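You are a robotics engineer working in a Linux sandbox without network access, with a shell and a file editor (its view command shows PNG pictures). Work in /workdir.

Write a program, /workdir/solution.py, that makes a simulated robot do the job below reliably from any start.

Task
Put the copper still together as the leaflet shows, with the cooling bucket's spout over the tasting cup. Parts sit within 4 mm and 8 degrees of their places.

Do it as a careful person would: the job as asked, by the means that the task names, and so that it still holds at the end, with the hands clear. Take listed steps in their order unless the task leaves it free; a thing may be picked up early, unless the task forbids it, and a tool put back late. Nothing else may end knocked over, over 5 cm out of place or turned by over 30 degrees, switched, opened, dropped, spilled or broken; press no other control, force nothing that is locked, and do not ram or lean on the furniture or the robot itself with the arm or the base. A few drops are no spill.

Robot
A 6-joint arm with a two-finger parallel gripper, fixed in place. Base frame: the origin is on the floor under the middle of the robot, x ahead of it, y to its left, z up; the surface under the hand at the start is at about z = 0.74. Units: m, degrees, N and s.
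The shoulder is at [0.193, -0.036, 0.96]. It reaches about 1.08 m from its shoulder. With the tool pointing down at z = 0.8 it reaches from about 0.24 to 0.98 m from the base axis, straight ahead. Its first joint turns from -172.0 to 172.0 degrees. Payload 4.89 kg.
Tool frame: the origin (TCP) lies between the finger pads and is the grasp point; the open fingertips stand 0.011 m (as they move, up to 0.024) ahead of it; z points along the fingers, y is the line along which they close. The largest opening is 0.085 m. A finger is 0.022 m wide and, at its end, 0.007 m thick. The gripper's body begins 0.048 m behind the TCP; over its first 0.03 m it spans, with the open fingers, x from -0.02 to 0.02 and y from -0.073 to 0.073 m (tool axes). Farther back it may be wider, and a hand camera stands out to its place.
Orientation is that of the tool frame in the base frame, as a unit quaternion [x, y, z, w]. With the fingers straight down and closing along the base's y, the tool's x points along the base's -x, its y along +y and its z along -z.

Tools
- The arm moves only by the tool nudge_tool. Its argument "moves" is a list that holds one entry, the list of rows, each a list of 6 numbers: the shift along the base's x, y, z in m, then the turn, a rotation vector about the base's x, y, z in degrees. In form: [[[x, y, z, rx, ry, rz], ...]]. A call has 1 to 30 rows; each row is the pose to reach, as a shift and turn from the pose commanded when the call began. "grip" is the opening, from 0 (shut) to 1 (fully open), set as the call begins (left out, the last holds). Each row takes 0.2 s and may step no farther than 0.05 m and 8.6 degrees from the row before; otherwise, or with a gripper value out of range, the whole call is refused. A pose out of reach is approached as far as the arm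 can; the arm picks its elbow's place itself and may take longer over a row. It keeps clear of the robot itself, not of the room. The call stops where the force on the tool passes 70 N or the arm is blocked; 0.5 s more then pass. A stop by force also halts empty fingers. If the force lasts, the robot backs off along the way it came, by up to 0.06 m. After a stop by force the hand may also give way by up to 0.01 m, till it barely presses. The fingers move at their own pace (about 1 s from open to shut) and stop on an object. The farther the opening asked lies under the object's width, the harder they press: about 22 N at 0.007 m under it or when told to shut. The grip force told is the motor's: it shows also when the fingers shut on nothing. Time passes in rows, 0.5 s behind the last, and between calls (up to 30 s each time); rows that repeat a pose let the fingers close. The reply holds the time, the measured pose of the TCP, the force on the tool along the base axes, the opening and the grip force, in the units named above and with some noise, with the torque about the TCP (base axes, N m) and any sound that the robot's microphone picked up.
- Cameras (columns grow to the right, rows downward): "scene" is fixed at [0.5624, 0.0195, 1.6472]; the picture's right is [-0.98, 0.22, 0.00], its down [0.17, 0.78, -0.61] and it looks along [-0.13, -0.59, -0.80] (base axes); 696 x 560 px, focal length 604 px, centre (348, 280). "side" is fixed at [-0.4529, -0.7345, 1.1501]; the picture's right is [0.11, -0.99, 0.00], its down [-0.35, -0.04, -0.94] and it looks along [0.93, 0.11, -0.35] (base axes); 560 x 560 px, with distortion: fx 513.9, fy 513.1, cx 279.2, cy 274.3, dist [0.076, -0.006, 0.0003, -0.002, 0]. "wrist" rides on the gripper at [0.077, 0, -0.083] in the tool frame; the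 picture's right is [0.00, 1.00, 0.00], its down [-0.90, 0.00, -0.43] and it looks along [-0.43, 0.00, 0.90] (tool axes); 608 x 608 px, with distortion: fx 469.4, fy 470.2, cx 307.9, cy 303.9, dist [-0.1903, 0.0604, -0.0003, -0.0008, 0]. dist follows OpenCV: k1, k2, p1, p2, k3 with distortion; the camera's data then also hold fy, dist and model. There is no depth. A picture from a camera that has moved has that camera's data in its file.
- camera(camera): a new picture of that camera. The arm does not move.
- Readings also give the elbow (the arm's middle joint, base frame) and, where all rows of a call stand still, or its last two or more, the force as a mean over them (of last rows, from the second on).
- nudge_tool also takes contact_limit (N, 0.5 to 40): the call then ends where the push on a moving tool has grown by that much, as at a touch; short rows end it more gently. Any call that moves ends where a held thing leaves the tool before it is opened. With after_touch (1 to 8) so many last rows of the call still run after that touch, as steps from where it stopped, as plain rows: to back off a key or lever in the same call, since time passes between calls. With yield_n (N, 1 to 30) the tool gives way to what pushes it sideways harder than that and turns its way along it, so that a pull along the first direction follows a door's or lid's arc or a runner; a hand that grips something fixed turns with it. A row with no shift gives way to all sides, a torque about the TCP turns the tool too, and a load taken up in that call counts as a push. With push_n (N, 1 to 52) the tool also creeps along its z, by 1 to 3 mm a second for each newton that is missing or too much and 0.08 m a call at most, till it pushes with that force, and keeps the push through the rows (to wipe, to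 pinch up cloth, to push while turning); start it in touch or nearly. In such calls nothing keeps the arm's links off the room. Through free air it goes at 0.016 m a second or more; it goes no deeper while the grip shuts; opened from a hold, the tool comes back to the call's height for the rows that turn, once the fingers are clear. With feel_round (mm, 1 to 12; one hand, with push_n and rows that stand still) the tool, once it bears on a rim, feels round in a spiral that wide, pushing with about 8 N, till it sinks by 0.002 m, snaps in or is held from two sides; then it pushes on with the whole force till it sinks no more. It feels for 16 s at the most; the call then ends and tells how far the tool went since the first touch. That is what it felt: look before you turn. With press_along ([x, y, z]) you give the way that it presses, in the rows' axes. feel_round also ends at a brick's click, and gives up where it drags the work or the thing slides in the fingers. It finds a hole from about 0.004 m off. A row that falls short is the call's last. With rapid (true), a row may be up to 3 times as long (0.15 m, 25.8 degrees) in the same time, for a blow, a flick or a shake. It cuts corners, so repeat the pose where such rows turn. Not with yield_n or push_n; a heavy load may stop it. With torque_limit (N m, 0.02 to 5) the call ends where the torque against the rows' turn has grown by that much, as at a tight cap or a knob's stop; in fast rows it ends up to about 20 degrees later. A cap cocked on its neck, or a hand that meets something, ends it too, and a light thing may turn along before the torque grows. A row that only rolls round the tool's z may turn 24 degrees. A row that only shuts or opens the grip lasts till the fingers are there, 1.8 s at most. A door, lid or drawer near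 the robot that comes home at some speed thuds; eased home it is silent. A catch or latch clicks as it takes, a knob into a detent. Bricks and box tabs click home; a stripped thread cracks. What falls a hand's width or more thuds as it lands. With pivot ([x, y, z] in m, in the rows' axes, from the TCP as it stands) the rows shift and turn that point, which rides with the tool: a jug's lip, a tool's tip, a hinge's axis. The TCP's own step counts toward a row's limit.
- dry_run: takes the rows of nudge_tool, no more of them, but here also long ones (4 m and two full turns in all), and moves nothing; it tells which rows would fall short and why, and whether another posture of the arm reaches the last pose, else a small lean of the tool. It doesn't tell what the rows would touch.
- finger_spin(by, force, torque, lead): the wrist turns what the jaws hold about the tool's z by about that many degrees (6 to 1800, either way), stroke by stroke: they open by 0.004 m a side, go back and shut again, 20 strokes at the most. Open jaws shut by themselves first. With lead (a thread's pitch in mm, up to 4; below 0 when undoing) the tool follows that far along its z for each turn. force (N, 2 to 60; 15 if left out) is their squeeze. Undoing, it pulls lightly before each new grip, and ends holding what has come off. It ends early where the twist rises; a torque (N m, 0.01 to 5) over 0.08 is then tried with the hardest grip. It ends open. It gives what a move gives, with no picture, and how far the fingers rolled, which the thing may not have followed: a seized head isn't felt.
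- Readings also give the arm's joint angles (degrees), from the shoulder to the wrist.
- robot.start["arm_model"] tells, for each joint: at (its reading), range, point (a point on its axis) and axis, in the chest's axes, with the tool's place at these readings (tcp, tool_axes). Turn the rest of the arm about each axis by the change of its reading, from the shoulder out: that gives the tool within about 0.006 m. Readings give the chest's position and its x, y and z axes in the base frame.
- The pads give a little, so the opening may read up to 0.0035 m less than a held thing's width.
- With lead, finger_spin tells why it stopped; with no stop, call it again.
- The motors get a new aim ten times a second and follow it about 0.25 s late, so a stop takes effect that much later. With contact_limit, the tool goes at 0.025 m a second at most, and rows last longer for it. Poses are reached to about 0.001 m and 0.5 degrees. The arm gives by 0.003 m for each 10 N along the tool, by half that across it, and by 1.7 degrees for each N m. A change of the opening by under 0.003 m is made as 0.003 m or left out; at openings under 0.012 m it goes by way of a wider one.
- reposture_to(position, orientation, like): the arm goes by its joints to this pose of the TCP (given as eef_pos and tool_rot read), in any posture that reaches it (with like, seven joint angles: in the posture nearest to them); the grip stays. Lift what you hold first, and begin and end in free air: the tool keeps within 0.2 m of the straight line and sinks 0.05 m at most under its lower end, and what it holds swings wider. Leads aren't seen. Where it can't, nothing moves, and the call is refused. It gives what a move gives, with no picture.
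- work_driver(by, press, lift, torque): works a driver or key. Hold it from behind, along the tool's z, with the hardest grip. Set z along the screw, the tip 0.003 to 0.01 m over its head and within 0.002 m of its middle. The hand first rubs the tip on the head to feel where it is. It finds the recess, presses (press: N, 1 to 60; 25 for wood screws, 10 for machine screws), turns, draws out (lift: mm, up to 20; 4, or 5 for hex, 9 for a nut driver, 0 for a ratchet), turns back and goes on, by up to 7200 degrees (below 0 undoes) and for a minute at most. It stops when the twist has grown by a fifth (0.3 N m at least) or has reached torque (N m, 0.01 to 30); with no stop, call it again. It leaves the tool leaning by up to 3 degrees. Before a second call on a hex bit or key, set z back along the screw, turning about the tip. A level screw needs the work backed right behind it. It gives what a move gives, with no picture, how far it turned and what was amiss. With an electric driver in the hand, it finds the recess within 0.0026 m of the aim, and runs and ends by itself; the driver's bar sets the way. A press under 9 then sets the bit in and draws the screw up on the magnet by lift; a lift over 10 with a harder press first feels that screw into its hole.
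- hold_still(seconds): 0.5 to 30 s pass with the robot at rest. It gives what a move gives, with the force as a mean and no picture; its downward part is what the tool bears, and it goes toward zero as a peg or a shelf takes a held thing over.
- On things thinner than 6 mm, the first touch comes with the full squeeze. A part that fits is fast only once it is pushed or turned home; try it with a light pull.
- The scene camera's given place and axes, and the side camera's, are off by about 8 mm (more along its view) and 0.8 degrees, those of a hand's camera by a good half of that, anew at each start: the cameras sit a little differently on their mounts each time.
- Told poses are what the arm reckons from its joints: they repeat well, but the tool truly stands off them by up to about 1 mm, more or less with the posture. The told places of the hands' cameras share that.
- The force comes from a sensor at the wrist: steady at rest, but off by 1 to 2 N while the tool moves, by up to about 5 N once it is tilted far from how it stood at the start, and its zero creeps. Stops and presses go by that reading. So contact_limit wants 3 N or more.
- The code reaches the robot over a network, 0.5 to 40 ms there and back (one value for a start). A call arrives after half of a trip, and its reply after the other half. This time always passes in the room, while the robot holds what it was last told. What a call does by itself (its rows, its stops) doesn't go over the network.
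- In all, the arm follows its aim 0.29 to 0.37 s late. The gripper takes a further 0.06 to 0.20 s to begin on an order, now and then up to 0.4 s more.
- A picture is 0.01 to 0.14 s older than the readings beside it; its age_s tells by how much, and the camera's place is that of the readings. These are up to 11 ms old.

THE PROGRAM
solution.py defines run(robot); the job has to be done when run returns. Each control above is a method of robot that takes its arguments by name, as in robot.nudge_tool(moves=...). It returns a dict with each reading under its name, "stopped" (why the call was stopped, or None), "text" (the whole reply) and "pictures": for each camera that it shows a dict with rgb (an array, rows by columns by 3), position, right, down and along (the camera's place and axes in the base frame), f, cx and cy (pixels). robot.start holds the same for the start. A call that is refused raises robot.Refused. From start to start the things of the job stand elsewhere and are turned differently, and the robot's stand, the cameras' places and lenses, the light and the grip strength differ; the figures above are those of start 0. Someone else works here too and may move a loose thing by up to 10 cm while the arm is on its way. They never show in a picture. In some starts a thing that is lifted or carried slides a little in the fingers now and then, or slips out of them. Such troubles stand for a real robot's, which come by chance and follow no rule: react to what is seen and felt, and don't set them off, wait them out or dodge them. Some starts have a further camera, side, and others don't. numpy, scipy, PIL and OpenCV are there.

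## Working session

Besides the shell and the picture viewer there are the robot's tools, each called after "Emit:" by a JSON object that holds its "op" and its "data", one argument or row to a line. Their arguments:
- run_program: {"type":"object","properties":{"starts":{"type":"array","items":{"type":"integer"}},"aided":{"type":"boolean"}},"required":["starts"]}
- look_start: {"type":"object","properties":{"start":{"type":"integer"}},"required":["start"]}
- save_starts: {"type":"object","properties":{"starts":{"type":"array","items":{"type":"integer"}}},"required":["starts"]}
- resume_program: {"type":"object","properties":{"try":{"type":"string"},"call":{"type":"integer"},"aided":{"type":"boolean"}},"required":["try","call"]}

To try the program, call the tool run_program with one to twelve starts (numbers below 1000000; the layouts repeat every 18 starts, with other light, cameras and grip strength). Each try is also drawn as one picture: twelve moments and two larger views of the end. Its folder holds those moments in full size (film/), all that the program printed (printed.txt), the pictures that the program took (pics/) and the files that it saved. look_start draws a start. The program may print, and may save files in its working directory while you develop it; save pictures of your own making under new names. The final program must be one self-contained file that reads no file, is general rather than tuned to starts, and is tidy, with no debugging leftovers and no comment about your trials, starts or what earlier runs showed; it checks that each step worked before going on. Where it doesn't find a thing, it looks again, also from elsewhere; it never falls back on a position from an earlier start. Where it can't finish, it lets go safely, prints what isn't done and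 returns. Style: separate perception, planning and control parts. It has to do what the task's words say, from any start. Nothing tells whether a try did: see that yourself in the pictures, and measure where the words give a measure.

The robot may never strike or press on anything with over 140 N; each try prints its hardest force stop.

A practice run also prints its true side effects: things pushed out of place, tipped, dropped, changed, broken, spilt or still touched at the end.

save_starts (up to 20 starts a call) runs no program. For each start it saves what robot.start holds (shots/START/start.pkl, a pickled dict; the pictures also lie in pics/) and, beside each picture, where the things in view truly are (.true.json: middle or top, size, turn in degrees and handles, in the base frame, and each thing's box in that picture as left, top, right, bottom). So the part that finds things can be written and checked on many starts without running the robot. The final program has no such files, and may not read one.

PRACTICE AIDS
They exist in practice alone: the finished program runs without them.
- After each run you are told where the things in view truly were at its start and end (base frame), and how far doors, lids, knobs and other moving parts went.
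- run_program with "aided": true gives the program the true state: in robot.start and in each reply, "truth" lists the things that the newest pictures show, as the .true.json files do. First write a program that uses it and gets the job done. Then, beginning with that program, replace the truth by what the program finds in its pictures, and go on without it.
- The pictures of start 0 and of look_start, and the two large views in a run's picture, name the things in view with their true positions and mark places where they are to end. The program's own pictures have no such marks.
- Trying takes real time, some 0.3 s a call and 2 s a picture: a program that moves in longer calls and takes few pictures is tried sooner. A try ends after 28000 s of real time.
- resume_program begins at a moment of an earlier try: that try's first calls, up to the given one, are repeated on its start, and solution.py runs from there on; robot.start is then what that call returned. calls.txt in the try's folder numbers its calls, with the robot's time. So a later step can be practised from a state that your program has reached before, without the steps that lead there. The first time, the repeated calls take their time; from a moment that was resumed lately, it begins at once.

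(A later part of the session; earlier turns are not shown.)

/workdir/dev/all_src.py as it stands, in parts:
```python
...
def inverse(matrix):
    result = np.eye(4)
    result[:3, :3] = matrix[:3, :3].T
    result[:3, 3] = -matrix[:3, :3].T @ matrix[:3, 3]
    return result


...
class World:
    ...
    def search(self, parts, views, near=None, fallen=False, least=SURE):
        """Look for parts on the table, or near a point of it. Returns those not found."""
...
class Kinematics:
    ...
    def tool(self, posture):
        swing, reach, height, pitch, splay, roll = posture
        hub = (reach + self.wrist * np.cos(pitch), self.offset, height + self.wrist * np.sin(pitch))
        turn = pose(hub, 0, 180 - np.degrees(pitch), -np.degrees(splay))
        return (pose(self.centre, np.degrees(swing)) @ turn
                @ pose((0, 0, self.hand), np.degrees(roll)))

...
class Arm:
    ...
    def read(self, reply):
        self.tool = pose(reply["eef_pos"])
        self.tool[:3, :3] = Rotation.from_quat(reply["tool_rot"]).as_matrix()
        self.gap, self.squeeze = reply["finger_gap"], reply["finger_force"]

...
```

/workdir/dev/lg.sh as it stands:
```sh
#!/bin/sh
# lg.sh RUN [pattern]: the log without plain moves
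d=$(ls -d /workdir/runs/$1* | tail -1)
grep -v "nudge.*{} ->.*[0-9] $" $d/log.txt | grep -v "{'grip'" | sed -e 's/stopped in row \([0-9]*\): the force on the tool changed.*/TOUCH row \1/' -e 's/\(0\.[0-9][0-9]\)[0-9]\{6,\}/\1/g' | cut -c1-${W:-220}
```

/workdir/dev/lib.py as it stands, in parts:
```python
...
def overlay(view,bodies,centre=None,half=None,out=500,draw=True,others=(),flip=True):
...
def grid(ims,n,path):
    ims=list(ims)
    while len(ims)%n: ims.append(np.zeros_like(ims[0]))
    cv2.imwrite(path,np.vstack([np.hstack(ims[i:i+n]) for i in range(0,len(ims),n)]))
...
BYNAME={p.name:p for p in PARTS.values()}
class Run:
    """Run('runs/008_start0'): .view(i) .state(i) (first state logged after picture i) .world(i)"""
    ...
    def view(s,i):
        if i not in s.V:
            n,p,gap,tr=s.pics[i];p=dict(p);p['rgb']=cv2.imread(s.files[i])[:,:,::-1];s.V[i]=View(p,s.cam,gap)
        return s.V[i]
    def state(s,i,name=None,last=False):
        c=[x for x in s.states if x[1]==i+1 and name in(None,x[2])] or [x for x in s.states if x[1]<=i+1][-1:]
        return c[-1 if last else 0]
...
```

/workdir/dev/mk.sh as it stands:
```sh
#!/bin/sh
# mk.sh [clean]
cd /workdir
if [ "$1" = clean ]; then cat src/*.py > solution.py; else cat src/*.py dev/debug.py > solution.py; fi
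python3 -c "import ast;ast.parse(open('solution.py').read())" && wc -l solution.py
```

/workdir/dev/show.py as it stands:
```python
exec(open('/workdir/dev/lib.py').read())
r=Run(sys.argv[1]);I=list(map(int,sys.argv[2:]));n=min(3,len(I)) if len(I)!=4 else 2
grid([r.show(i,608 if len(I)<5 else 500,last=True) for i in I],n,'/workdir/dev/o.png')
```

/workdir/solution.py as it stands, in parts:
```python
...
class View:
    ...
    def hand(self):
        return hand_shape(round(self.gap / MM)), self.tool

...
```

```bash
cd /workdir && dev/mk.sh
```

```text
2301 solution.py
```

Emit:
{"op": "run_program", "data": {
  "starts": [7,8,9,10],
  "aided": true
}}

```text
start 7: the program ran to its end; ended at 766 s after 349 calls; force stops 0; side effects: none; picture: runs/017_start7/film.png
truly, at the start (base frame, m): still base middle [0.463, -0.281, 0.79], turned -167.0 degrees; spirit burner middle [0.866, -0.196, 0.754], turned 133.0 degrees; wick holder middle [0.294, -0.816, 0.754], turned -115.0 degrees; tasting cup middle [0.315, -0.601, 0.76], turned 152.0 degrees; iron trivet middle [0.684, -0.162, 0.775], turned -134.0 degrees; copper boiler middle [0.77, -0.447, 0.79], turned -16.0 degrees; copper dome middle [0.647, 0.02, 0.778], turned 67.0 degrees; cooling bucket middle [0.398, -0.531, 0.782], turned -100.0 degrees; copper coil middle [0.23, -0.526, 0.792], turned -115.0 degrees; swan neck pipe middle [0.501, -0.595, 0.792], turned -140.0 degrees; thermometer middle [0.299, -0.497, 0.755], turned 135.0 degrees
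truly, at the end (base frame, m): still base middle [0.463, -0.281, 0.79], turned -167.0 degrees; spirit burner middle [0.53, -0.279, 0.774], turned 135.0 degrees; wick holder middle [0.529, -0.279, 0.792], turned -104.0 degrees; tasting cup middle [0.375, -0.254, 0.78], turned 156.0 degrees; iron trivet middle [0.529, -0.283, 0.795], turned -167.0 degrees; copper boiler middle [0.53, -0.278, 0.872], turned -23.0 degrees; copper dome middle [0.53, -0.278, 0.946], turned 62.0 degrees; cooling bucket middle [0.384, -0.296, 0.875], turned -167.0 degrees; copper coil middle [0.389, -0.311, 0.896], turned -77.0 degrees; swan neck pipe middle [0.46, -0.294, 0.975], turned -167.0 degrees; thermometer middle [0.529, -0.278, 1.009], turned -149.0 degrees
truly, parts that move: fifth red game bead slides from 0 (shut) to 228 (open) mm: 0 at the start, 0 to 0 on the way, 0 at the end; fourth cream game bead slides from 0 (shut) to 228 (open) mm: 0 at the start, 0 to 0 on the way, 0 at the end; fourth red game bead slides from 0 (shut) to 228 (open) mm: 0 at the start, 0 to 0 on the way, 0 at the end
The still is assembled.

start 8: the program ran to its end; ended at 800 s after 364 calls; force stops 0; side effects: none; picture: runs/017_start8/film.png
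truly, at the start (base frame, m): still base middle [0.786, -0.03, 0.79], turned -5.0 degrees; spirit burner middle [0.916, 0.399, 0.754], turned -60.0 degrees; wick holder middle [0.739, -0.27, 0.754], turned -32.0 degrees; tasting cup middle [0.758, -0.352, 0.76], turned -71.0 degrees; iron trivet middle [0.69, 0.223, 0.775], turned -155.0 degrees; copper boiler middle [0.986, 0.223, 0.79], turned 136.0 degrees; copper dome middle [0.834, 0.372, 0.778], turned 11.0 degrees; cooling bucket middle [0.879, -0.539, 0.782], turned -28.0 degrees; copper coil middle [0.835, -0.302, 0.792], turned -6.0 degrees; swan neck pipe middle [0.931, -0.257, 0.792], turned -94.0 degrees; thermometer middle [0.771, -0.462, 0.755], turned 30.0 degrees
truly, at the end (base frame, m): still base middle [0.786, -0.03, 0.79], turned -5.0 degrees; spirit burner middle [0.723, -0.012, 0.774], turned -71.0 degrees; wick holder middle [0.723, -0.013, 0.792], turned -36.0 degrees; tasting cup middle [0.862, -0.082, 0.78], turned -169.0 degrees; iron trivet middle [0.725, -0.014, 0.795], turned -125.0 degrees; copper boiler middle [0.722, -0.013, 0.872], turned 118.0 degrees; copper dome middle [0.722, -0.013, 0.946], turned 6.0 degrees; cooling bucket middle [0.866, -0.042, 0.875], turned -6.0 degrees; copper coil middle [0.867, -0.026, 0.896], turned -4.0 degrees; swan neck pipe middle [0.794, -0.02, 0.975], turned -5.0 degrees; thermometer middle [0.722, -0.013, 1.009], turned 52.0 degrees
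truly, parts that move: sixth cream game bead slides from 0 (shut) to 228 (open) mm: 0 at the start, 0 to 0 on the way, 0 at the end; fifth cream game bead slides from 0 (shut) to 228 (open) mm: 0 at the start, 0 to 0 on the way, 0 at the end; fifth red game bead slides from 0 (shut) to 228 (open) mm: 0 at the start, 0 to 0 on the way, 0 at the end
Step 2: the tasting cup caught on the rim of its seat.
The still is assembled.

start 9: the program ran to its end; ended at 779 s after 348 calls; force stops 0; side effects: none; picture: runs/017_start9/film.png
truly, at the start (base frame, m): still base middle [0.602, 0.245, 0.79], turned -155.0 degrees; spirit burner middle [0.757, 0.602, 0.754], turned 4.0 degrees; wick holder middle [0.733, -0.191, 0.766], turned 79.0 degrees; tasting cup middle [0.615, 0.011, 0.76], turned 80.0 degrees; iron trivet middle [0.54, 0.478, 0.775], turned -36.0 degrees; copper boiler middle [0.876, 0.361, 0.79], turned 73.0 degrees; copper dome middle [0.714, 0.468, 0.778], turned 143.0 degrees; cooling bucket middle [0.511, 0.001, 0.782], turned -68.0 degrees; copper coil middle [0.552, -0.213, 0.792], turned 98.0 degrees; swan neck pipe middle [0.729, -0.056, 0.792], turned -100.0 degrees; thermometer middle [0.808, 0.127, 0.755], turned 78.0 degrees; pipe stand middle [0.722, -0.101, 0.769], turned -100.0 degrees
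truly, at the end (base frame, m): still base middle [0.602, 0.245, 0.79], turned -155.0 degrees; spirit burner middle [0.666, 0.262, 0.774], turned -38.0 degrees; wick holder middle [0.666, 0.262, 0.792], turned 81.0 degrees; tasting cup middle [0.51, 0.253, 0.78], turned 25.0 degrees; iron trivet middle [0.668, 0.265, 0.795], turned -34.0 degrees; copper boiler middle [0.666, 0.263, 0.872], turned 79.0 degrees; copper dome middle [0.666, 0.262, 0.946], turned 139.0 degrees; cooling bucket middle [0.528, 0.214, 0.875], turned -155.0 degrees; copper coil middle [0.535, 0.199, 0.896], turned 113.0 degrees; swan neck pipe middle [0.601, 0.231, 0.975], turned -155.0 degrees; thermometer middle [0.667, 0.262, 1.009], turned 42.0 degrees
truly, parts that move: sixth cream game bead slides from 0 (shut) to 228 (open) mm: 0 at the start, 0 to 0 on the way, 0 at the end; sixth red game bead slides from 0 (shut) to 228 (open) mm: 0 at the start, 0 to 0 on the way, 0 at the end; fifth red game bead slides from 0 (shut) to 228 (open) mm: 0 at the start, 0 to 0 on the way, 0 at the end; fifth cream game bead slides from 0 (shut) to 228 (open) mm: 0 at the start, 0 to 0 on the way, 0 at the end
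The still is assembled.

start 10: the program ran to its end; ended at 1035 s after 439 calls; force stops 0; side effects: none; picture: runs/017_start10/film.png
truly, at the start (base frame, m): still base middle [0.563, -0.246, 0.79], turned -50.0 degrees; spirit burner middle [0.736, -0.15, 0.754], turned 39.0 degrees; wick holder middle [0.396, -0.792, 0.754], turned 113.0 degrees; tasting cup middle [0.234, -0.693, 0.76], turned 75.0 degrees; iron trivet middle [0.713, -0.422, 0.775], turned 43.0 degrees; copper boiler middle [0.963, -0.129, 0.79], turned -136.0 degrees; copper dome middle [0.826, -0.186, 0.778], turned 159.0 degrees; cooling bucket middle [0.46, -0.457, 0.782], turned -125.0 degrees; copper coil middle [0.243, -0.46, 0.792], turned 69.0 degrees; swan neck pipe middle [0.485, -0.592, 0.792], turned -135.0 degrees; thermometer middle [0.401, -0.506, 0.755], turned -153.0 degrees; pipe stand middle [0.452, -0.624, 0.769], turned -135.0 degrees
truly, at the end (base frame, m): still base middle [0.563, -0.246, 0.79], turned -50.0 degrees; spirit burner middle [0.529, -0.188, 0.774], turned 39.0 degrees; wick holder middle [0.529, -0.187, 0.792], turned 120.0 degrees; tasting cup middle [0.579, -0.336, 0.78], turned -159.0 degrees; iron trivet middle [0.525, -0.188, 0.795], turned 71.0 degrees; copper boiler middle [0.53, -0.188, 0.872], turned -143.0 degrees; copper dome middle [0.529, -0.188, 0.946], turned 161.0 degrees; cooling bucket middle [0.612, -0.309, 0.875], turned -49.0 degrees; copper coil middle [0.623, -0.299, 0.896], turned 130.0 degrees; swan neck pipe middle [0.575, -0.243, 0.975], turned -50.0 degrees; thermometer middle [0.529, -0.189, 1.009], turned -155.0 degrees
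Step 1: the spirit burner wasn't there.
Step 1: the spirit burner is not in the fingers.
Step 6: the dome is not in the fingers.
The still is assembled.
```

```bash
cd /workdir && ls runs/017_start8 && W=200 dev/lg.sh 017_start8 | sed -n '/fetch tasting/,/fetch wick/p'
```

```text
calls.txt
dbg.pkl
film
film.png
log.txt
pics
printed.txt
solution.py
[75 t196 c43] fetch tasting cup
[75 t196 c44] choose_hold tasting cup => tasting cup w38 tool (760.9,-352.6,780.4 y-179.7 t180.0) part (756.9,-352.7,740.0 y0.3 t0.0)
[75 t196 c44] take tasting cup  
[75 t196 c44] reach_for tasting cup  
[78 t207 c44]    cam 30
[78 t207 c44] follow tasting cup  => True 0.74 tasting  (756.6,-352.4,740.0 y0.3 t0.0) err[-1.4, -0.4, 0.2] truth(y-71.0 t0 z[0.74, 0.78])
[81 t212 c45]    cam 31
[81 t212 c45] follow tasting cup  => True 0.62 tasting  (756.5,-352.4,740.0 y0.3 t0.0) err[-1.5, -0.4, 0.2] truth(y-71.0 t0 z[0.74, 0.78])
[83 t217 c45]     nudge 15 [0.7, -0.5, -39.2, 0.0, 0.0, 0.0] {'contact_limit': 4} -> [0.7612, -0.3524, 0.7809] F [-0.7, -0.3, 0.1] M [0.06, -0.1, 0.04] g 0.0503 0.0 
[85 t222 c45]     nudge 12 [0.0, 0.0, 40.0, 0.0, 0.0, 0.0] {'contact_limit': 15} -> [0.761, -0.3521, 0.821] F [0.1, -0.2, -0.6] M [0.03, 0.01, 0.0] g 0.0367 20.8 
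[86 t222 c45]    cam 32
[86 t222 c45] in hand 0.35
[86 t222 c45] look  => hold (4.9,-0.1,40.2 y180.0 t179.6) part (756.4,-352.0,781.0 y0.2 t0.4) err[-0.8, -0.1, 1.2] truth(y-71.0 t0 z[0.78, 0.82])
[86 t222 c45] seat 
[89 t230 c45]    cam 33
[89 t230 c46] in hand 0.54
[89 t230 c46] look  => hold (4.6,-0.0,40.0 y179.8 t177.8) part (861.2,-84.7,861.3 y-95.1 t2.0) err[-1.1, 0.8, 1.6] truth(y-168.0 t2 z[0.86, 0.901])
[93 t234 c46]    cam 34
[93 t234 c46] in hand 0.56
[93 t234 c46] look  => hold (4.6,-0.0,39.8 y179.9 t178.1) part (860.0,-83.6,796.1 y-95.6 t0.5) err[-0.0, 0.1, 1.3] truth(y-169.0 t1 z[0.795, 0.836])
[93 t234 c46] follow still base  => True 0.72 still ba (785.1,-30.1,740.0 y-5.1 t0.0) err[-0.8, 0.2, 0.0] truth(y-5.0 t0 z[0.74, 0.84])
[95 t236 c46]    cam 35
[95 t236 c46] in hand 0.61
[95 t236 c46] look  => hold (4.9,-0.1,39.1 y179.9 t176.7) part (861.1,-81.2,775.7 y-95.7 t2.5) err[-0.1, 1.2, 2.0] truth(y-169.0 t0 z[0.774, 0.814])
[95 t236 c46] follow still base  => True 0.56 still ba (785.0,-30.2,740.0 y-5.0 t0.0) err[-1.0, 0.1, 0.0] truth(y-5.0 t0 z[0.74, 0.84])
[97 t240 c46]     nudge 6 [-0.6, -0.4, -7.3, -0.2, -0.5, -0.0] {'contact_limit': 4} -> [0.8599, -0.0872, 0.8028] F [0.2, -0.2, -0.3] M [0.03, 0.03, 0.01] g 0.0363 20.4 TOUCH row 6
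[98 t240 c46]    cam 36
[98 t240 c47] in hand 0.00
[98 t240 c47] look  => hold (4.9,-0.1,39.1 y179.9 t176.7) part (860.6,-82.7,763.8 y-95.7 t0.3) err[-0.5, 1.3, 2.0] truth(y-169.0 t1 z[0.762, 0.802])
[99 t242 c47] seat raised Mishap('the tasting cup caught on the rim of its seat') 
[99 t242 c47] seat 
[102 t245 c47]    cam 37
[102 t245 c47] in hand 0.56
[102 t245 c47] look  => hold (4.5,-0.0,40.2 y179.9 t176.9) part (861.2,-84.3,874.8 y-95.1 t1.2) err[-0.3, 0.2, 1.0] truth(y-169.0 t1 z[0.874, 0.914])
[106 t249 c47]    cam 38
[106 t249 c48] in hand 0.55
[106 t249 c48] look  => hold (5.2,-0.1,39.4 y179.9 t175.9) part (861.6,-81.8,797.0 y-95.1 t1.3) err[0.2, 1.4, 2.2] truth(y-169.0 t1 z[0.795, 0.836])
[106 t249 c48] follow still base  => True 0.75 still ba (785.2,-30.1,740.0 y-5.0 t0.0) err[-0.8, 0.2, 0.0] truth(y-5.0 t0 z[0.74, 0.84])
[108 t252 c48]    cam 39
[108 t252 c48] in hand 0.61
[108 t252 c48] look  => hold (-1.1,-0.1,42.8 y-180.0 t172.0) part (859.6,-85.4,770.3 y-95.4 t5.2) err[-1.0, -4.9, -1.4] truth(y-169.0 t1 z[0.772, 0.813])
[108 t252 c48] follow still base  => False None still ba (785.2,-30.1,740.0 y-5.0 t0.0) err[-0.8, 0.2, 0.0] truth(y-5.0 t0 z[0.74, 0.84])
[110 t255 c48]     nudge 6 [-0.1, -0.6, -7.4, 0.0, -0.3, -0.0] {'contact_limit': 4} -> [0.8611, -0.0817, 0.8053] F [-0.3, -0.4, 0.1] M [0.09, -0.04, 0.02] g 0.0363 20.6 
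[111 t258 c48]     nudge 14 [-0.3, -0.2, -7.5, 0.0, -0.3, -0.0] {'contact_limit': 3} -> [0.8608, -0.0819, 0.8022] F [0.4, -0.3, 0.0] M [0.06, 0.04, 0.03] g 0.0363 21.2 TOUCH row 8
[112 t258 c48]    cam 40
[112 t258 c49] in hand 0.00
[112 t258 c49] look  => hold (-1.1,-0.1,42.8 y-180.0 t172.0) part (860.8,-83.6,759.5 y-95.4 t0.4) err[-1.4, -3.5, -1.3] truth(y-169.0 t6 z[0.759, 0.803])
[112 t258 c49] release 
[114 t262 c49] confirm tasting cup
[116 t264 c49]    cam 41
[119 t275 c49]    cam 42
[119 t275 c49] follow still base  => True 0.87 still ba (785.1,-30.3,740.0 y-5.2 t0.0) err[-0.9, 0.0, 0.0] truth(y-5.0 t0 z[0.74, 0.84])
[119 t275 c49] confirm tasting cup => True tasting  (861.3,-82.6,760.0 y-5.2 t0.0) err[-0.7, -0.6, 0.2] truth(y-169.0 t0 z[0.76, 0.8]) seat (860.6,-83.3,760.0 y-5.2 t0.0)
[119 t275 c49] seat  => True
[119 t275 c49] fetch wick holder
```

View /workdir/runs/017_start10/film.png

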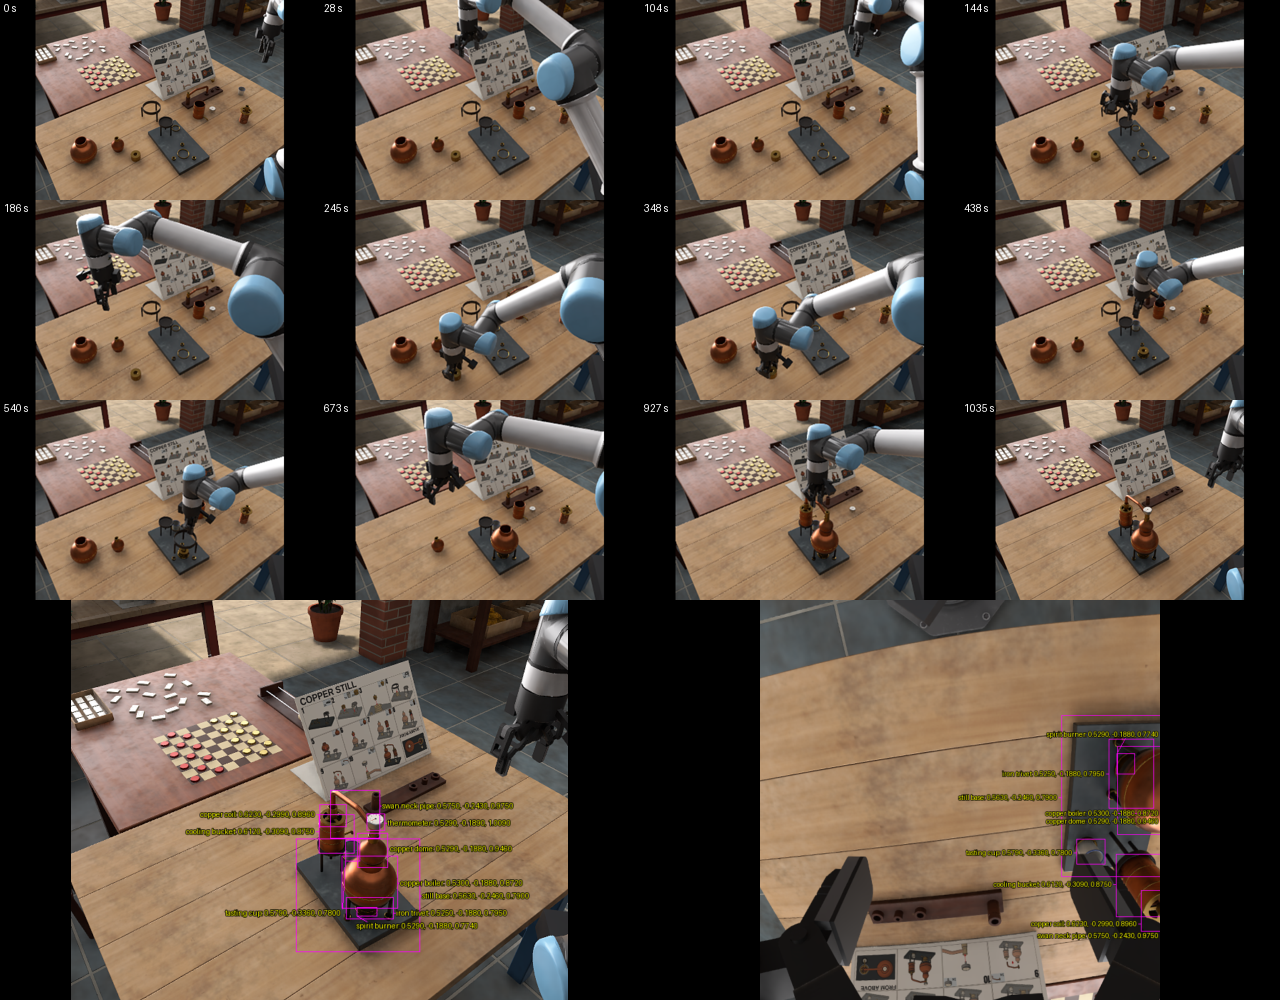

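```bash
cd /workdir && cat dev/show.py && cat > dev/hand.py <<'EOF'
# hand.py RUN i..: close-ups of the load with the fitted outline
exec(open('/workdir/dev/lib.py').read())
r=Run(sys.argv[1]);ims=[]
for i in map(int,sys.argv[2:]):
    st=r.state(i,name='look');v=r.view(i);b=[(BYNAME[st[4][0]].shape,v.tool@inverse(st[4][1]))]
    im=overlay(v,b,out=440);cv2.putText(im,str(i),(4,16),0,0.6,(255,255,255),2);ims.append(im)
grid(ims,3,'/workdir/dev/o.png')
EOF
python3 dev/hand.py 017_start8 32 33 34 35 36 39
```

```text
exec(open('/workdir/dev/lib.py').read())
r=Run(sys.argv[1]);I=list(map(int,sys.argv[2:]));n=min(3,len(I)) if len(I)!=4 else 2
grid([r.show(i,608 if len(I)<5 else 500,last=True) for i in I],n,'/workdir/dev/o.png')
```

View /workdir/dev/o.png

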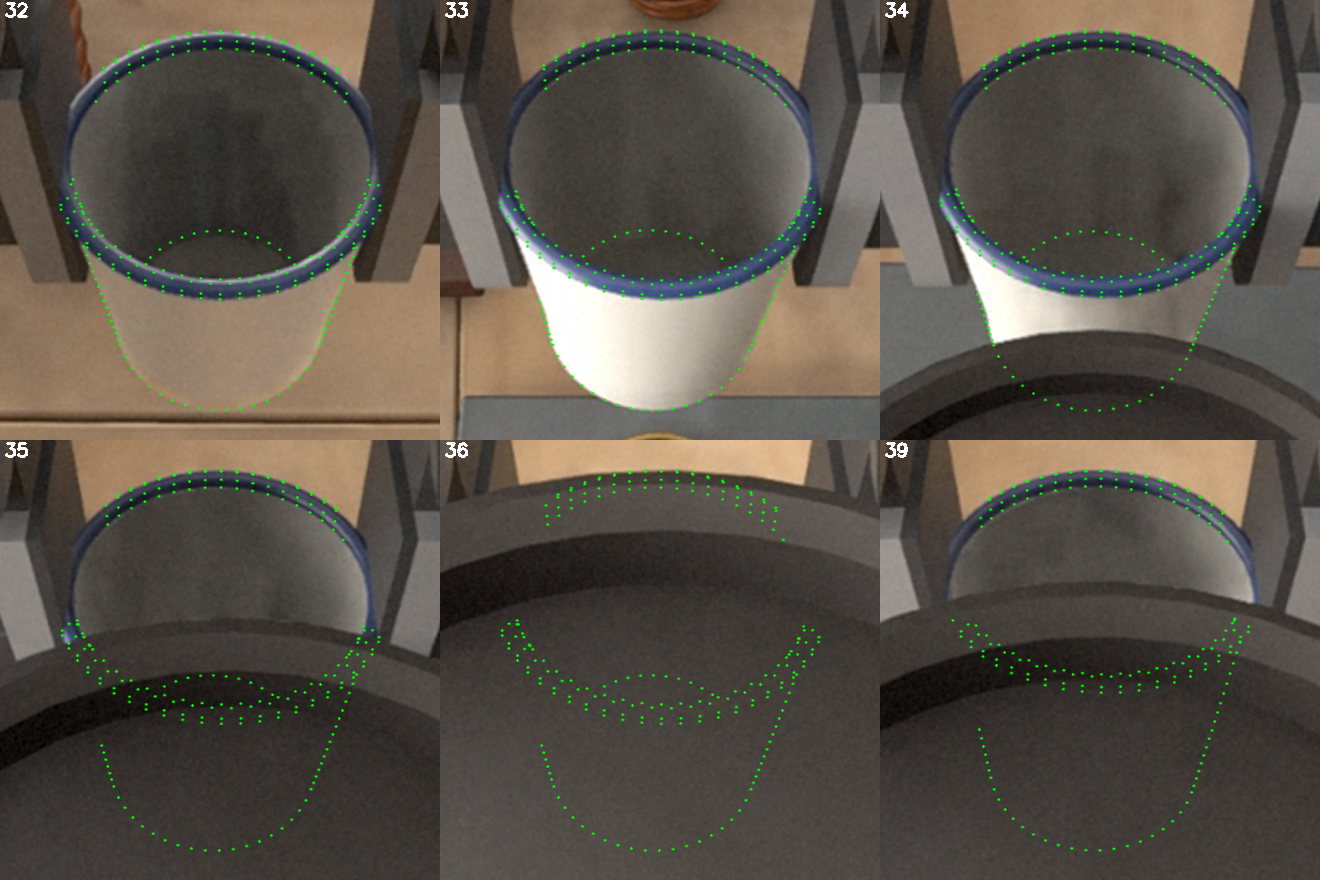

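```bash
cd /workdir && cat > dev/hstat.py <<'EOF'
# hstat.py RUN..: per carried part, in-hand scores and errors in sequence
import sys,re,glob
for pat in sys.argv[1:]:
  for d in sorted(glob.glob(f'/workdir/runs/{pat}*')):
    print(d.split('/')[-1]);o=''
    for l in open(d+'/log.txt'):
        if m:=re.search(r'\] take (\w+ ?\w*)',l):
            if 'raised' in l: continue
            if o: print(o)
            o=f'  {m[1][-7:]:8}'
        elif m:=re.search(r'cam (\d+)',l): cam=m[1]
        elif m:=re.search(r'in hand (\S+)',l): sc=m[1]
        elif m:=re.search(r'look  => hold .* t([\d.]+)\) err\[(.*?)\] truth\(y\S+ t(\S+)',l): o+=f" {cam}:{sc[1:]}[{m[2].replace(' ','')}]t{float(m[1]):.0f}/{m[3]}"
        elif m:=re.search(r'confirm .*=> (\w+).*err\[(.*?)\]',l): o+=f" => {m[1][0]}[{m[2].replace(' ','')}]"
    print(o)
EOF
python3 dev/hstat.py 017
```

```text
017_start10
   burner 
   burner 
   burner  39:.91[-0.9,1.2,0.3]t1/0 40:.90[-1.3,0.9,0.6]t0/1 41:.85[-1.6,1.0,0.8]t0/1 42:.85[-1.6,1.2,0.8]t0/1 43:.77[-1.1,1.2,1.4]t0/1 => T[0.0,0.2,0.0]
  ing cup  48:.40[0.0,1.3,1.1]t0/0 49:.47[-0.6,0.7,0.4]t0/0 50:.56[-0.4,0.4,0.5]t0/0 51:.56[-0.7,0.4,0.7]t0/1 52:.53[-0.5,0.5,0.8]t0/0 => T[-0.4,0.3,0.2]
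   holder  57:.85[0.6,0.7,-0.4]t0/0 58:.74[0.1,0.6,0.4]t1/0 59:.72[-1.0,0.6,0.7]t0/0 60:.61[-0.8,0.9,1.0]t0/0 61:.39[-0.1,0.7,1.0]t0/0 => T[0.1,-0.0,0.2]
  trivet   66:.84[-0.3,1.6,-0.7]t2/2 67:.89[-0.2,0.5,-0.8]t0/0 68:.84[-0.4,0.6,-0.9]t0/1 69:.86[0.5,1.6,-0.5]t0/0 70:.83[0.7,1.0,-0.2]t0/0 => T[-0.0,0.8,-0.0]
  boiler   75:.88[-0.7,0.7,-0.6]t0/0 76:.88[-0.6,0.2,0.5]t0/0 77:.86[-0.1,0.4,-0.2]t0/1 78:.88[-0.9,0.4,0.4]t0/0 79:.90[0.0,0.3,-0.0]t0/0 => T[-0.9,0.1,0.1]
  dome    
  dome     92:.86[-0.4,0.9,0.3]t0/0 93:.77[-1.0,0.2,0.8]t0/0 94:.76[-0.7,0.9,0.2]t0/0 95:.74[-0.6,0.2,0.2]t0/0 96:.63[0.0,0.6,1.0]t0/0 => T[0.2,0.3,0.2]
   bucket  101:.91[-0.1,1.4,0.6]t0/0 102:.61[-1.4,1.4,2.1]t0/0 103:.70[-0.9,1.3,2.5]t0/0 104:.68[-1.0,1.7,2.3]t0/0 105:.72[-0.9,1.0,2.7]t0/0 => T[0.2,-0.1,0.5]
  coil     110:.74[0.7,1.2,-0.3]t2/0 111:.72[-1.0,1.0,-0.6]t0/2 112:.75[-0.5,0.9,-0.7]t0/1 113:.74[-0.6,1.6,-1.2]t1/2 114:.64[-1.2,1.1,-0.5]t2/3 => T[-0.5,0.4,0.6]
  an neck  119:.92[-0.6,1.2,-0.8]t1/0 120:.81[-0.5,0.1,-1.4]t0/1 121:.81[0.3,0.2,0.0]t1/0 122:.80[0.2,0.3,0.1]t0/1 123:.79[0.2,0.0,-0.1]t0/1 => T[-0.5,0.6,0.0]
  ometer   128:.72[-0.2,0.3,0.5]t0/0 129:.67[0.1,0.0,0.3]t0/0 130:.69[0.5,0.7,-0.0]t0/0 131:.76[0.4,0.6,1.0]t0/1 132:.76[-0.5,0.7,0.6]t0/1 => T[-0.5,0.2,0.1]
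017_start7
   burner  23:.88[-0.6,0.6,1.2]t1/0 24:.88[-0.2,0.8,0.8]t0/1 25:.82[-0.4,1.0,0.8]t0/1 26:.84[0.2,1.4,1.0]t0/1 27:.76[-0.5,1.1,1.0]t1/1 => T[-0.1,0.6,-0.0]
  ing cup  32:.48[0.5,0.5,0.2]t0/0 33:.46[0.7,0.4,0.7]t0/0 34:.62[0.9,0.8,1.5]t0/1 35:.54[0.9,0.8,0.3]t0/1 36:.47[0.8,1.0,1.1]t1/0 => T[1.0,0.9,0.2]
   holder  41:.86[1.4,0.3,-0.6]t2/2 42:.70[1.4,0.6,-0.7]t0/0 43:.71[0.7,0.4,-0.3]t0/1 44:.64[0.3,0.4,-0.3]t0/0 45:.50[1.1,0.9,-0.6]t0/0 => T[0.4,0.4,0.2]
  trivet   50:.84[1.0,1.2,-0.7]t0/0 51:.78[1.5,0.2,-1.3]t0/1 52:.79[0.7,0.4,-0.3]t0/1 53:.77[1.6,0.5,-1.1]t0/1 54:.77[1.2,1.2,-1.0]t0/1 => T[0.8,0.8,-0.0]
  boiler   59:.87[0.6,0.9,-0.4]t0/0 60:.74[0.2,0.8,0.3]t0/1 61:.74[0.5,0.7,-0.4]t0/1 62:.72[1.2,0.9,-0.5]t0/1 63:.74[0.5,0.6,0.4]t0/1 => T[-0.0,0.3,0.1]
  dome     68:.85[0.5,0.2,0.3]t0/0 69:.70[0.5,0.7,-0.1]t0/0 70:.68[-0.1,1.0,-0.1]t0/1 71:.67[-0.3,1.1,0.6]t0/1 72:.52[0.3,0.6,0.4]t1/0 => T[0.5,0.2,0.2]
   bucket  77:.73[0.5,1.2,-0.0]t0/0 78:.54[1.0,0.3,0.9]t0/0 79:.58[0.8,0.3,0.4]t0/0 80:.57[0.6,0.4,0.8]t0/0 81:.47[1.6,0.3,0.1]t0/0 => T[1.0,1.0,0.5]
  coil     86:.69[1.3,0.3,-0.3]t2/1 87:.67[-0.2,0.8,0.2]t1/1 88:.69[0.6,1.8,-0.4]t0/1 89:.65[-0.0,1.4,-0.3]t1/1 90:.60[-0.5,0.7,0.1]t2/2 => T[0.2,0.7,0.6]
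  an neck  95:.88[-0.9,-1.9,-2.1]t2/0 96:.80[-0.2,0.5,2.1]t3/3 97:.81[0.3,0.5,0.5]t1/0 98:.82[0.5,0.6,1.2]t0/1 99:.85[1.1,0.7,-0.7]t1/2 => T[0.6,0.7,0.0]
  ometer   104:.73[1.2,0.1,-0.5]t1/1 105:.64[0.8,0.5,-0.9]t1/1 106:.66[0.7,0.7,-1.1]t0/1 107:.65[0.8,0.3,-0.8]t0/1 108:.65[1.1,0.4,-0.6]t0/1 => T[0.4,0.8,0.1]
017_start8
   burner  23:.85[-1.3,-0.7,-0.1]t1/0 24:.78[-1.4,-0.8,0.4]t0/0 25:.78[-1.9,-0.8,0.4]t0/0 26:.75[-1.5,0.0,0.6]t0/0 27:.72[-1.0,-0.6,0.7]t0/1 => T[-0.6,-0.4,-0.0]
  ing cup  32:.35[-0.8,-0.1,1.2]t0/0 33:.54[-1.1,0.8,1.6]t2/2 34:.56[-0.0,0.1,1.3]t0/1 35:.61[-0.1,1.2,2.0]t2/0 36:.00[-0.5,1.3,2.0]t0/1 37:.56[-0.3,0.2,1.0]t1/1 38:.55[0.2,1.4,2.2]t1/1 39:.61[-1.0,-4.9,-1.4]t5/1 40:.00[-1.4,-3.5,-1.3]t0/6 => T[-0.7,-0.6,0.2]
   holder  45:.82[-0.3,0.1,-0.9]t0/0 46:.73[-1.3,-0.2,0.3]t0/0 47:.77[-1.2,-0.4,0.2]t0/0 48:.64[-0.8,-0.4,0.4]t0/0 49:.51[-1.5,0.2,-0.2]t0/1 => T[-1.0,-0.2,0.2]
  trivet   54:.85[-0.7,-0.9,-0.6]t0/0 55:.76[-1.0,-1.1,-0.4]t1/1 56:.80[-0.6,-0.0,-0.2]t0/0 57:.79[-1.0,-0.9,-0.8]t0/0 58:.77[-0.9,-0.7,-0.1]t0/0 => T[-0.8,-0.8,-0.0]
  boiler   63:.90[-0.4,-1.0,-1.0]t0/0 64:.88[-0.3,0.3,-0.4]t0/0 65:.89[-1.1,-0.3,-0.1]t0/0 66:.90[-1.1,-0.5,0.1]t0/0 67:.89[-1.6,-0.1,-0.1]t0/0 => T[-1.0,0.1,0.1]
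  dome     72:.82[-0.4,-0.7,-0.6]t1/0 73:.70[-0.9,0.0,-0.2]t0/1 74:.70[-0.8,0.1,-0.0]t0/1 75:.68[-1.0,-0.7,0.4]t0/1 76:.58[-0.5,-0.5,0.7]t1/1 => T[-0.5,-0.2,0.2]
   bucket  81:.70[-1.3,1.3,0.4]t1/0 82:.80[-1.3,0.8,0.5]t1/1 83:.82[-1.4,-0.3,0.5]t0/0 84:.75[-1.5,0.7,0.5]t0/0 85:.73[-1.5,0.4,-0.3]t0/0 => T[-1.0,-0.3,0.5]
  coil     90:.71[-1.2,0.2,-0.3]t2/0 91:.66[-0.8,-0.4,-0.1]t0/1 92:.65[-1.7,0.3,-0.6]t0/1 93:.65[-1.1,-0.0,-0.4]t1/1 94:.55[-0.9,-0.6,0.5]t0/0 => T[-1.0,-0.8,0.6]
  an neck  99:.86[-0.1,0.7,-0.9]t1/0 100:.73[-1.4,0.1,-0.1]t0/1 101:.74[-1.2,0.1,-0.6]t0/1 102:.73[-1.7,-1.5,-0.2]t0/1 103:.76[-1.1,0.3,-1.0]t0/1 => T[-0.9,-0.5,0.0]
  ometer   108:.75[-0.9,0.3,0.1]t0/0 109:.65[-1.0,-0.3,0.3]t0/1 110:.65[-1.2,0.2,0.0]t0/0 111:.77[-0.7,0.5,0.3]t0/0 112:.76[-0.8,-0.3,0.8]t0/1 => T[-0.2,-0.8,0.1]
017_start9
   burner  23:.94[-1.7,0.0,0.1]t0/0 24:.65[-0.8,0.9,1.2]t0/1 25:.65[-1.3,0.1,0.3]t0/1 26:.66[-1.2,1.0,0.3]t0/0 27:.48[-1.9,0.3,1.0]t0/0 => T[-1.4,-0.4,-0.0]
  ing cup  32:.30[-1.4,0.7,1.5]t1/0 33:.24[-0.1,0.5,1.5]t1/1 34:.41[-0.4,0.9,1.9]t0/1 35:.43[-0.4,1.1,1.5]t0/1 36:.46[0.0,0.2,1.3]t0/1 => T[-0.7,0.1,0.2]
   holder  41:.64[-0.2,0.3,-0.9]t1/0 42:.68[0.4,0.3,-0.7]t0/1 43:.66[0.1,0.1,-0.4]t0/1 44:.56[0.2,0.5,0.5]t1/1 45:.28[-0.7,0.8,0.2]t1/1 => T[-0.6,0.3,0.2]
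  trivet   50:.75[-0.3,0.6,-0.4]t0/0 51:.73[0.1,-0.1,-0.9]t0/1 52:.73[-0.3,0.2,0.7]t1/1 53:.74[-0.3,0.8,0.1]t0/1 54:.75[-0.8,0.5,0.1]t0/0 => T[-1.1,0.6,-0.0]
  boiler   59:.82[-0.9,0.6,-0.2]t0/0 60:.73[-1.0,0.9,0.1]t0/0 61:.77[-0.9,0.4,-0.0]t0/0 62:.76[-1.0,0.5,-0.3]t0/0 63:.75[-1.3,-0.0,0.3]t0/0 => T[-0.8,-0.1,0.1]
  dome     68:.80[-1.2,0.4,0.0]t0/0 69:.67[-0.7,0.3,-0.2]t0/0 70:.67[-0.4,0.5,0.2]t0/1 71:.64[-0.2,-0.0,-0.1]t0/1 72:.53[-0.6,0.9,0.7]t1/1 => T[-0.1,0.7,0.2]
   bucket  77:.85[-1.3,1.2,1.0]t0/0 78:.63[-0.2,0.9,1.0]t0/0 79:.62[-0.6,0.7,0.5]t0/0 80:.61[-0.1,1.0,0.3]t0/0 81:.60[0.2,0.5,0.2]t0/0 => T[0.3,0.1,0.5]
  coil     86:.66[-0.6,0.9,0.8]t1/0 87:.65[-2.3,1.1,1.4]t2/2 88:.64[-0.6,0.9,1.0]t1/0 89:.64[-0.6,-0.1,1.0]t0/0 90:.59[-1.2,-0.0,1.0]t1/1 => T[-0.7,0.5,0.6]
  an neck  95:.94[-1.1,0.7,-1.2]t1/0 96:.73[1.9,1.7,-1.1]t1/1 97:.75[0.3,-0.1,-2.0]t1/0 98:.77[0.4,0.1,-2.0]t1/1 99:.79[0.6,0.1,-0.8]t2/0 => T[-0.3,0.9,0.0]
  ometer   104:.67[-1.5,-0.2,0.3]t2/2 105:.67[-0.7,0.5,0.6]t1/0 106:.66[-0.5,0.6,0.7]t0/1 107:.66[-1.3,0.0,1.5]t1/1 108:.64[-1.4,0.5,1.1]t1/1 => T[-0.5,0.5,0.1]
```

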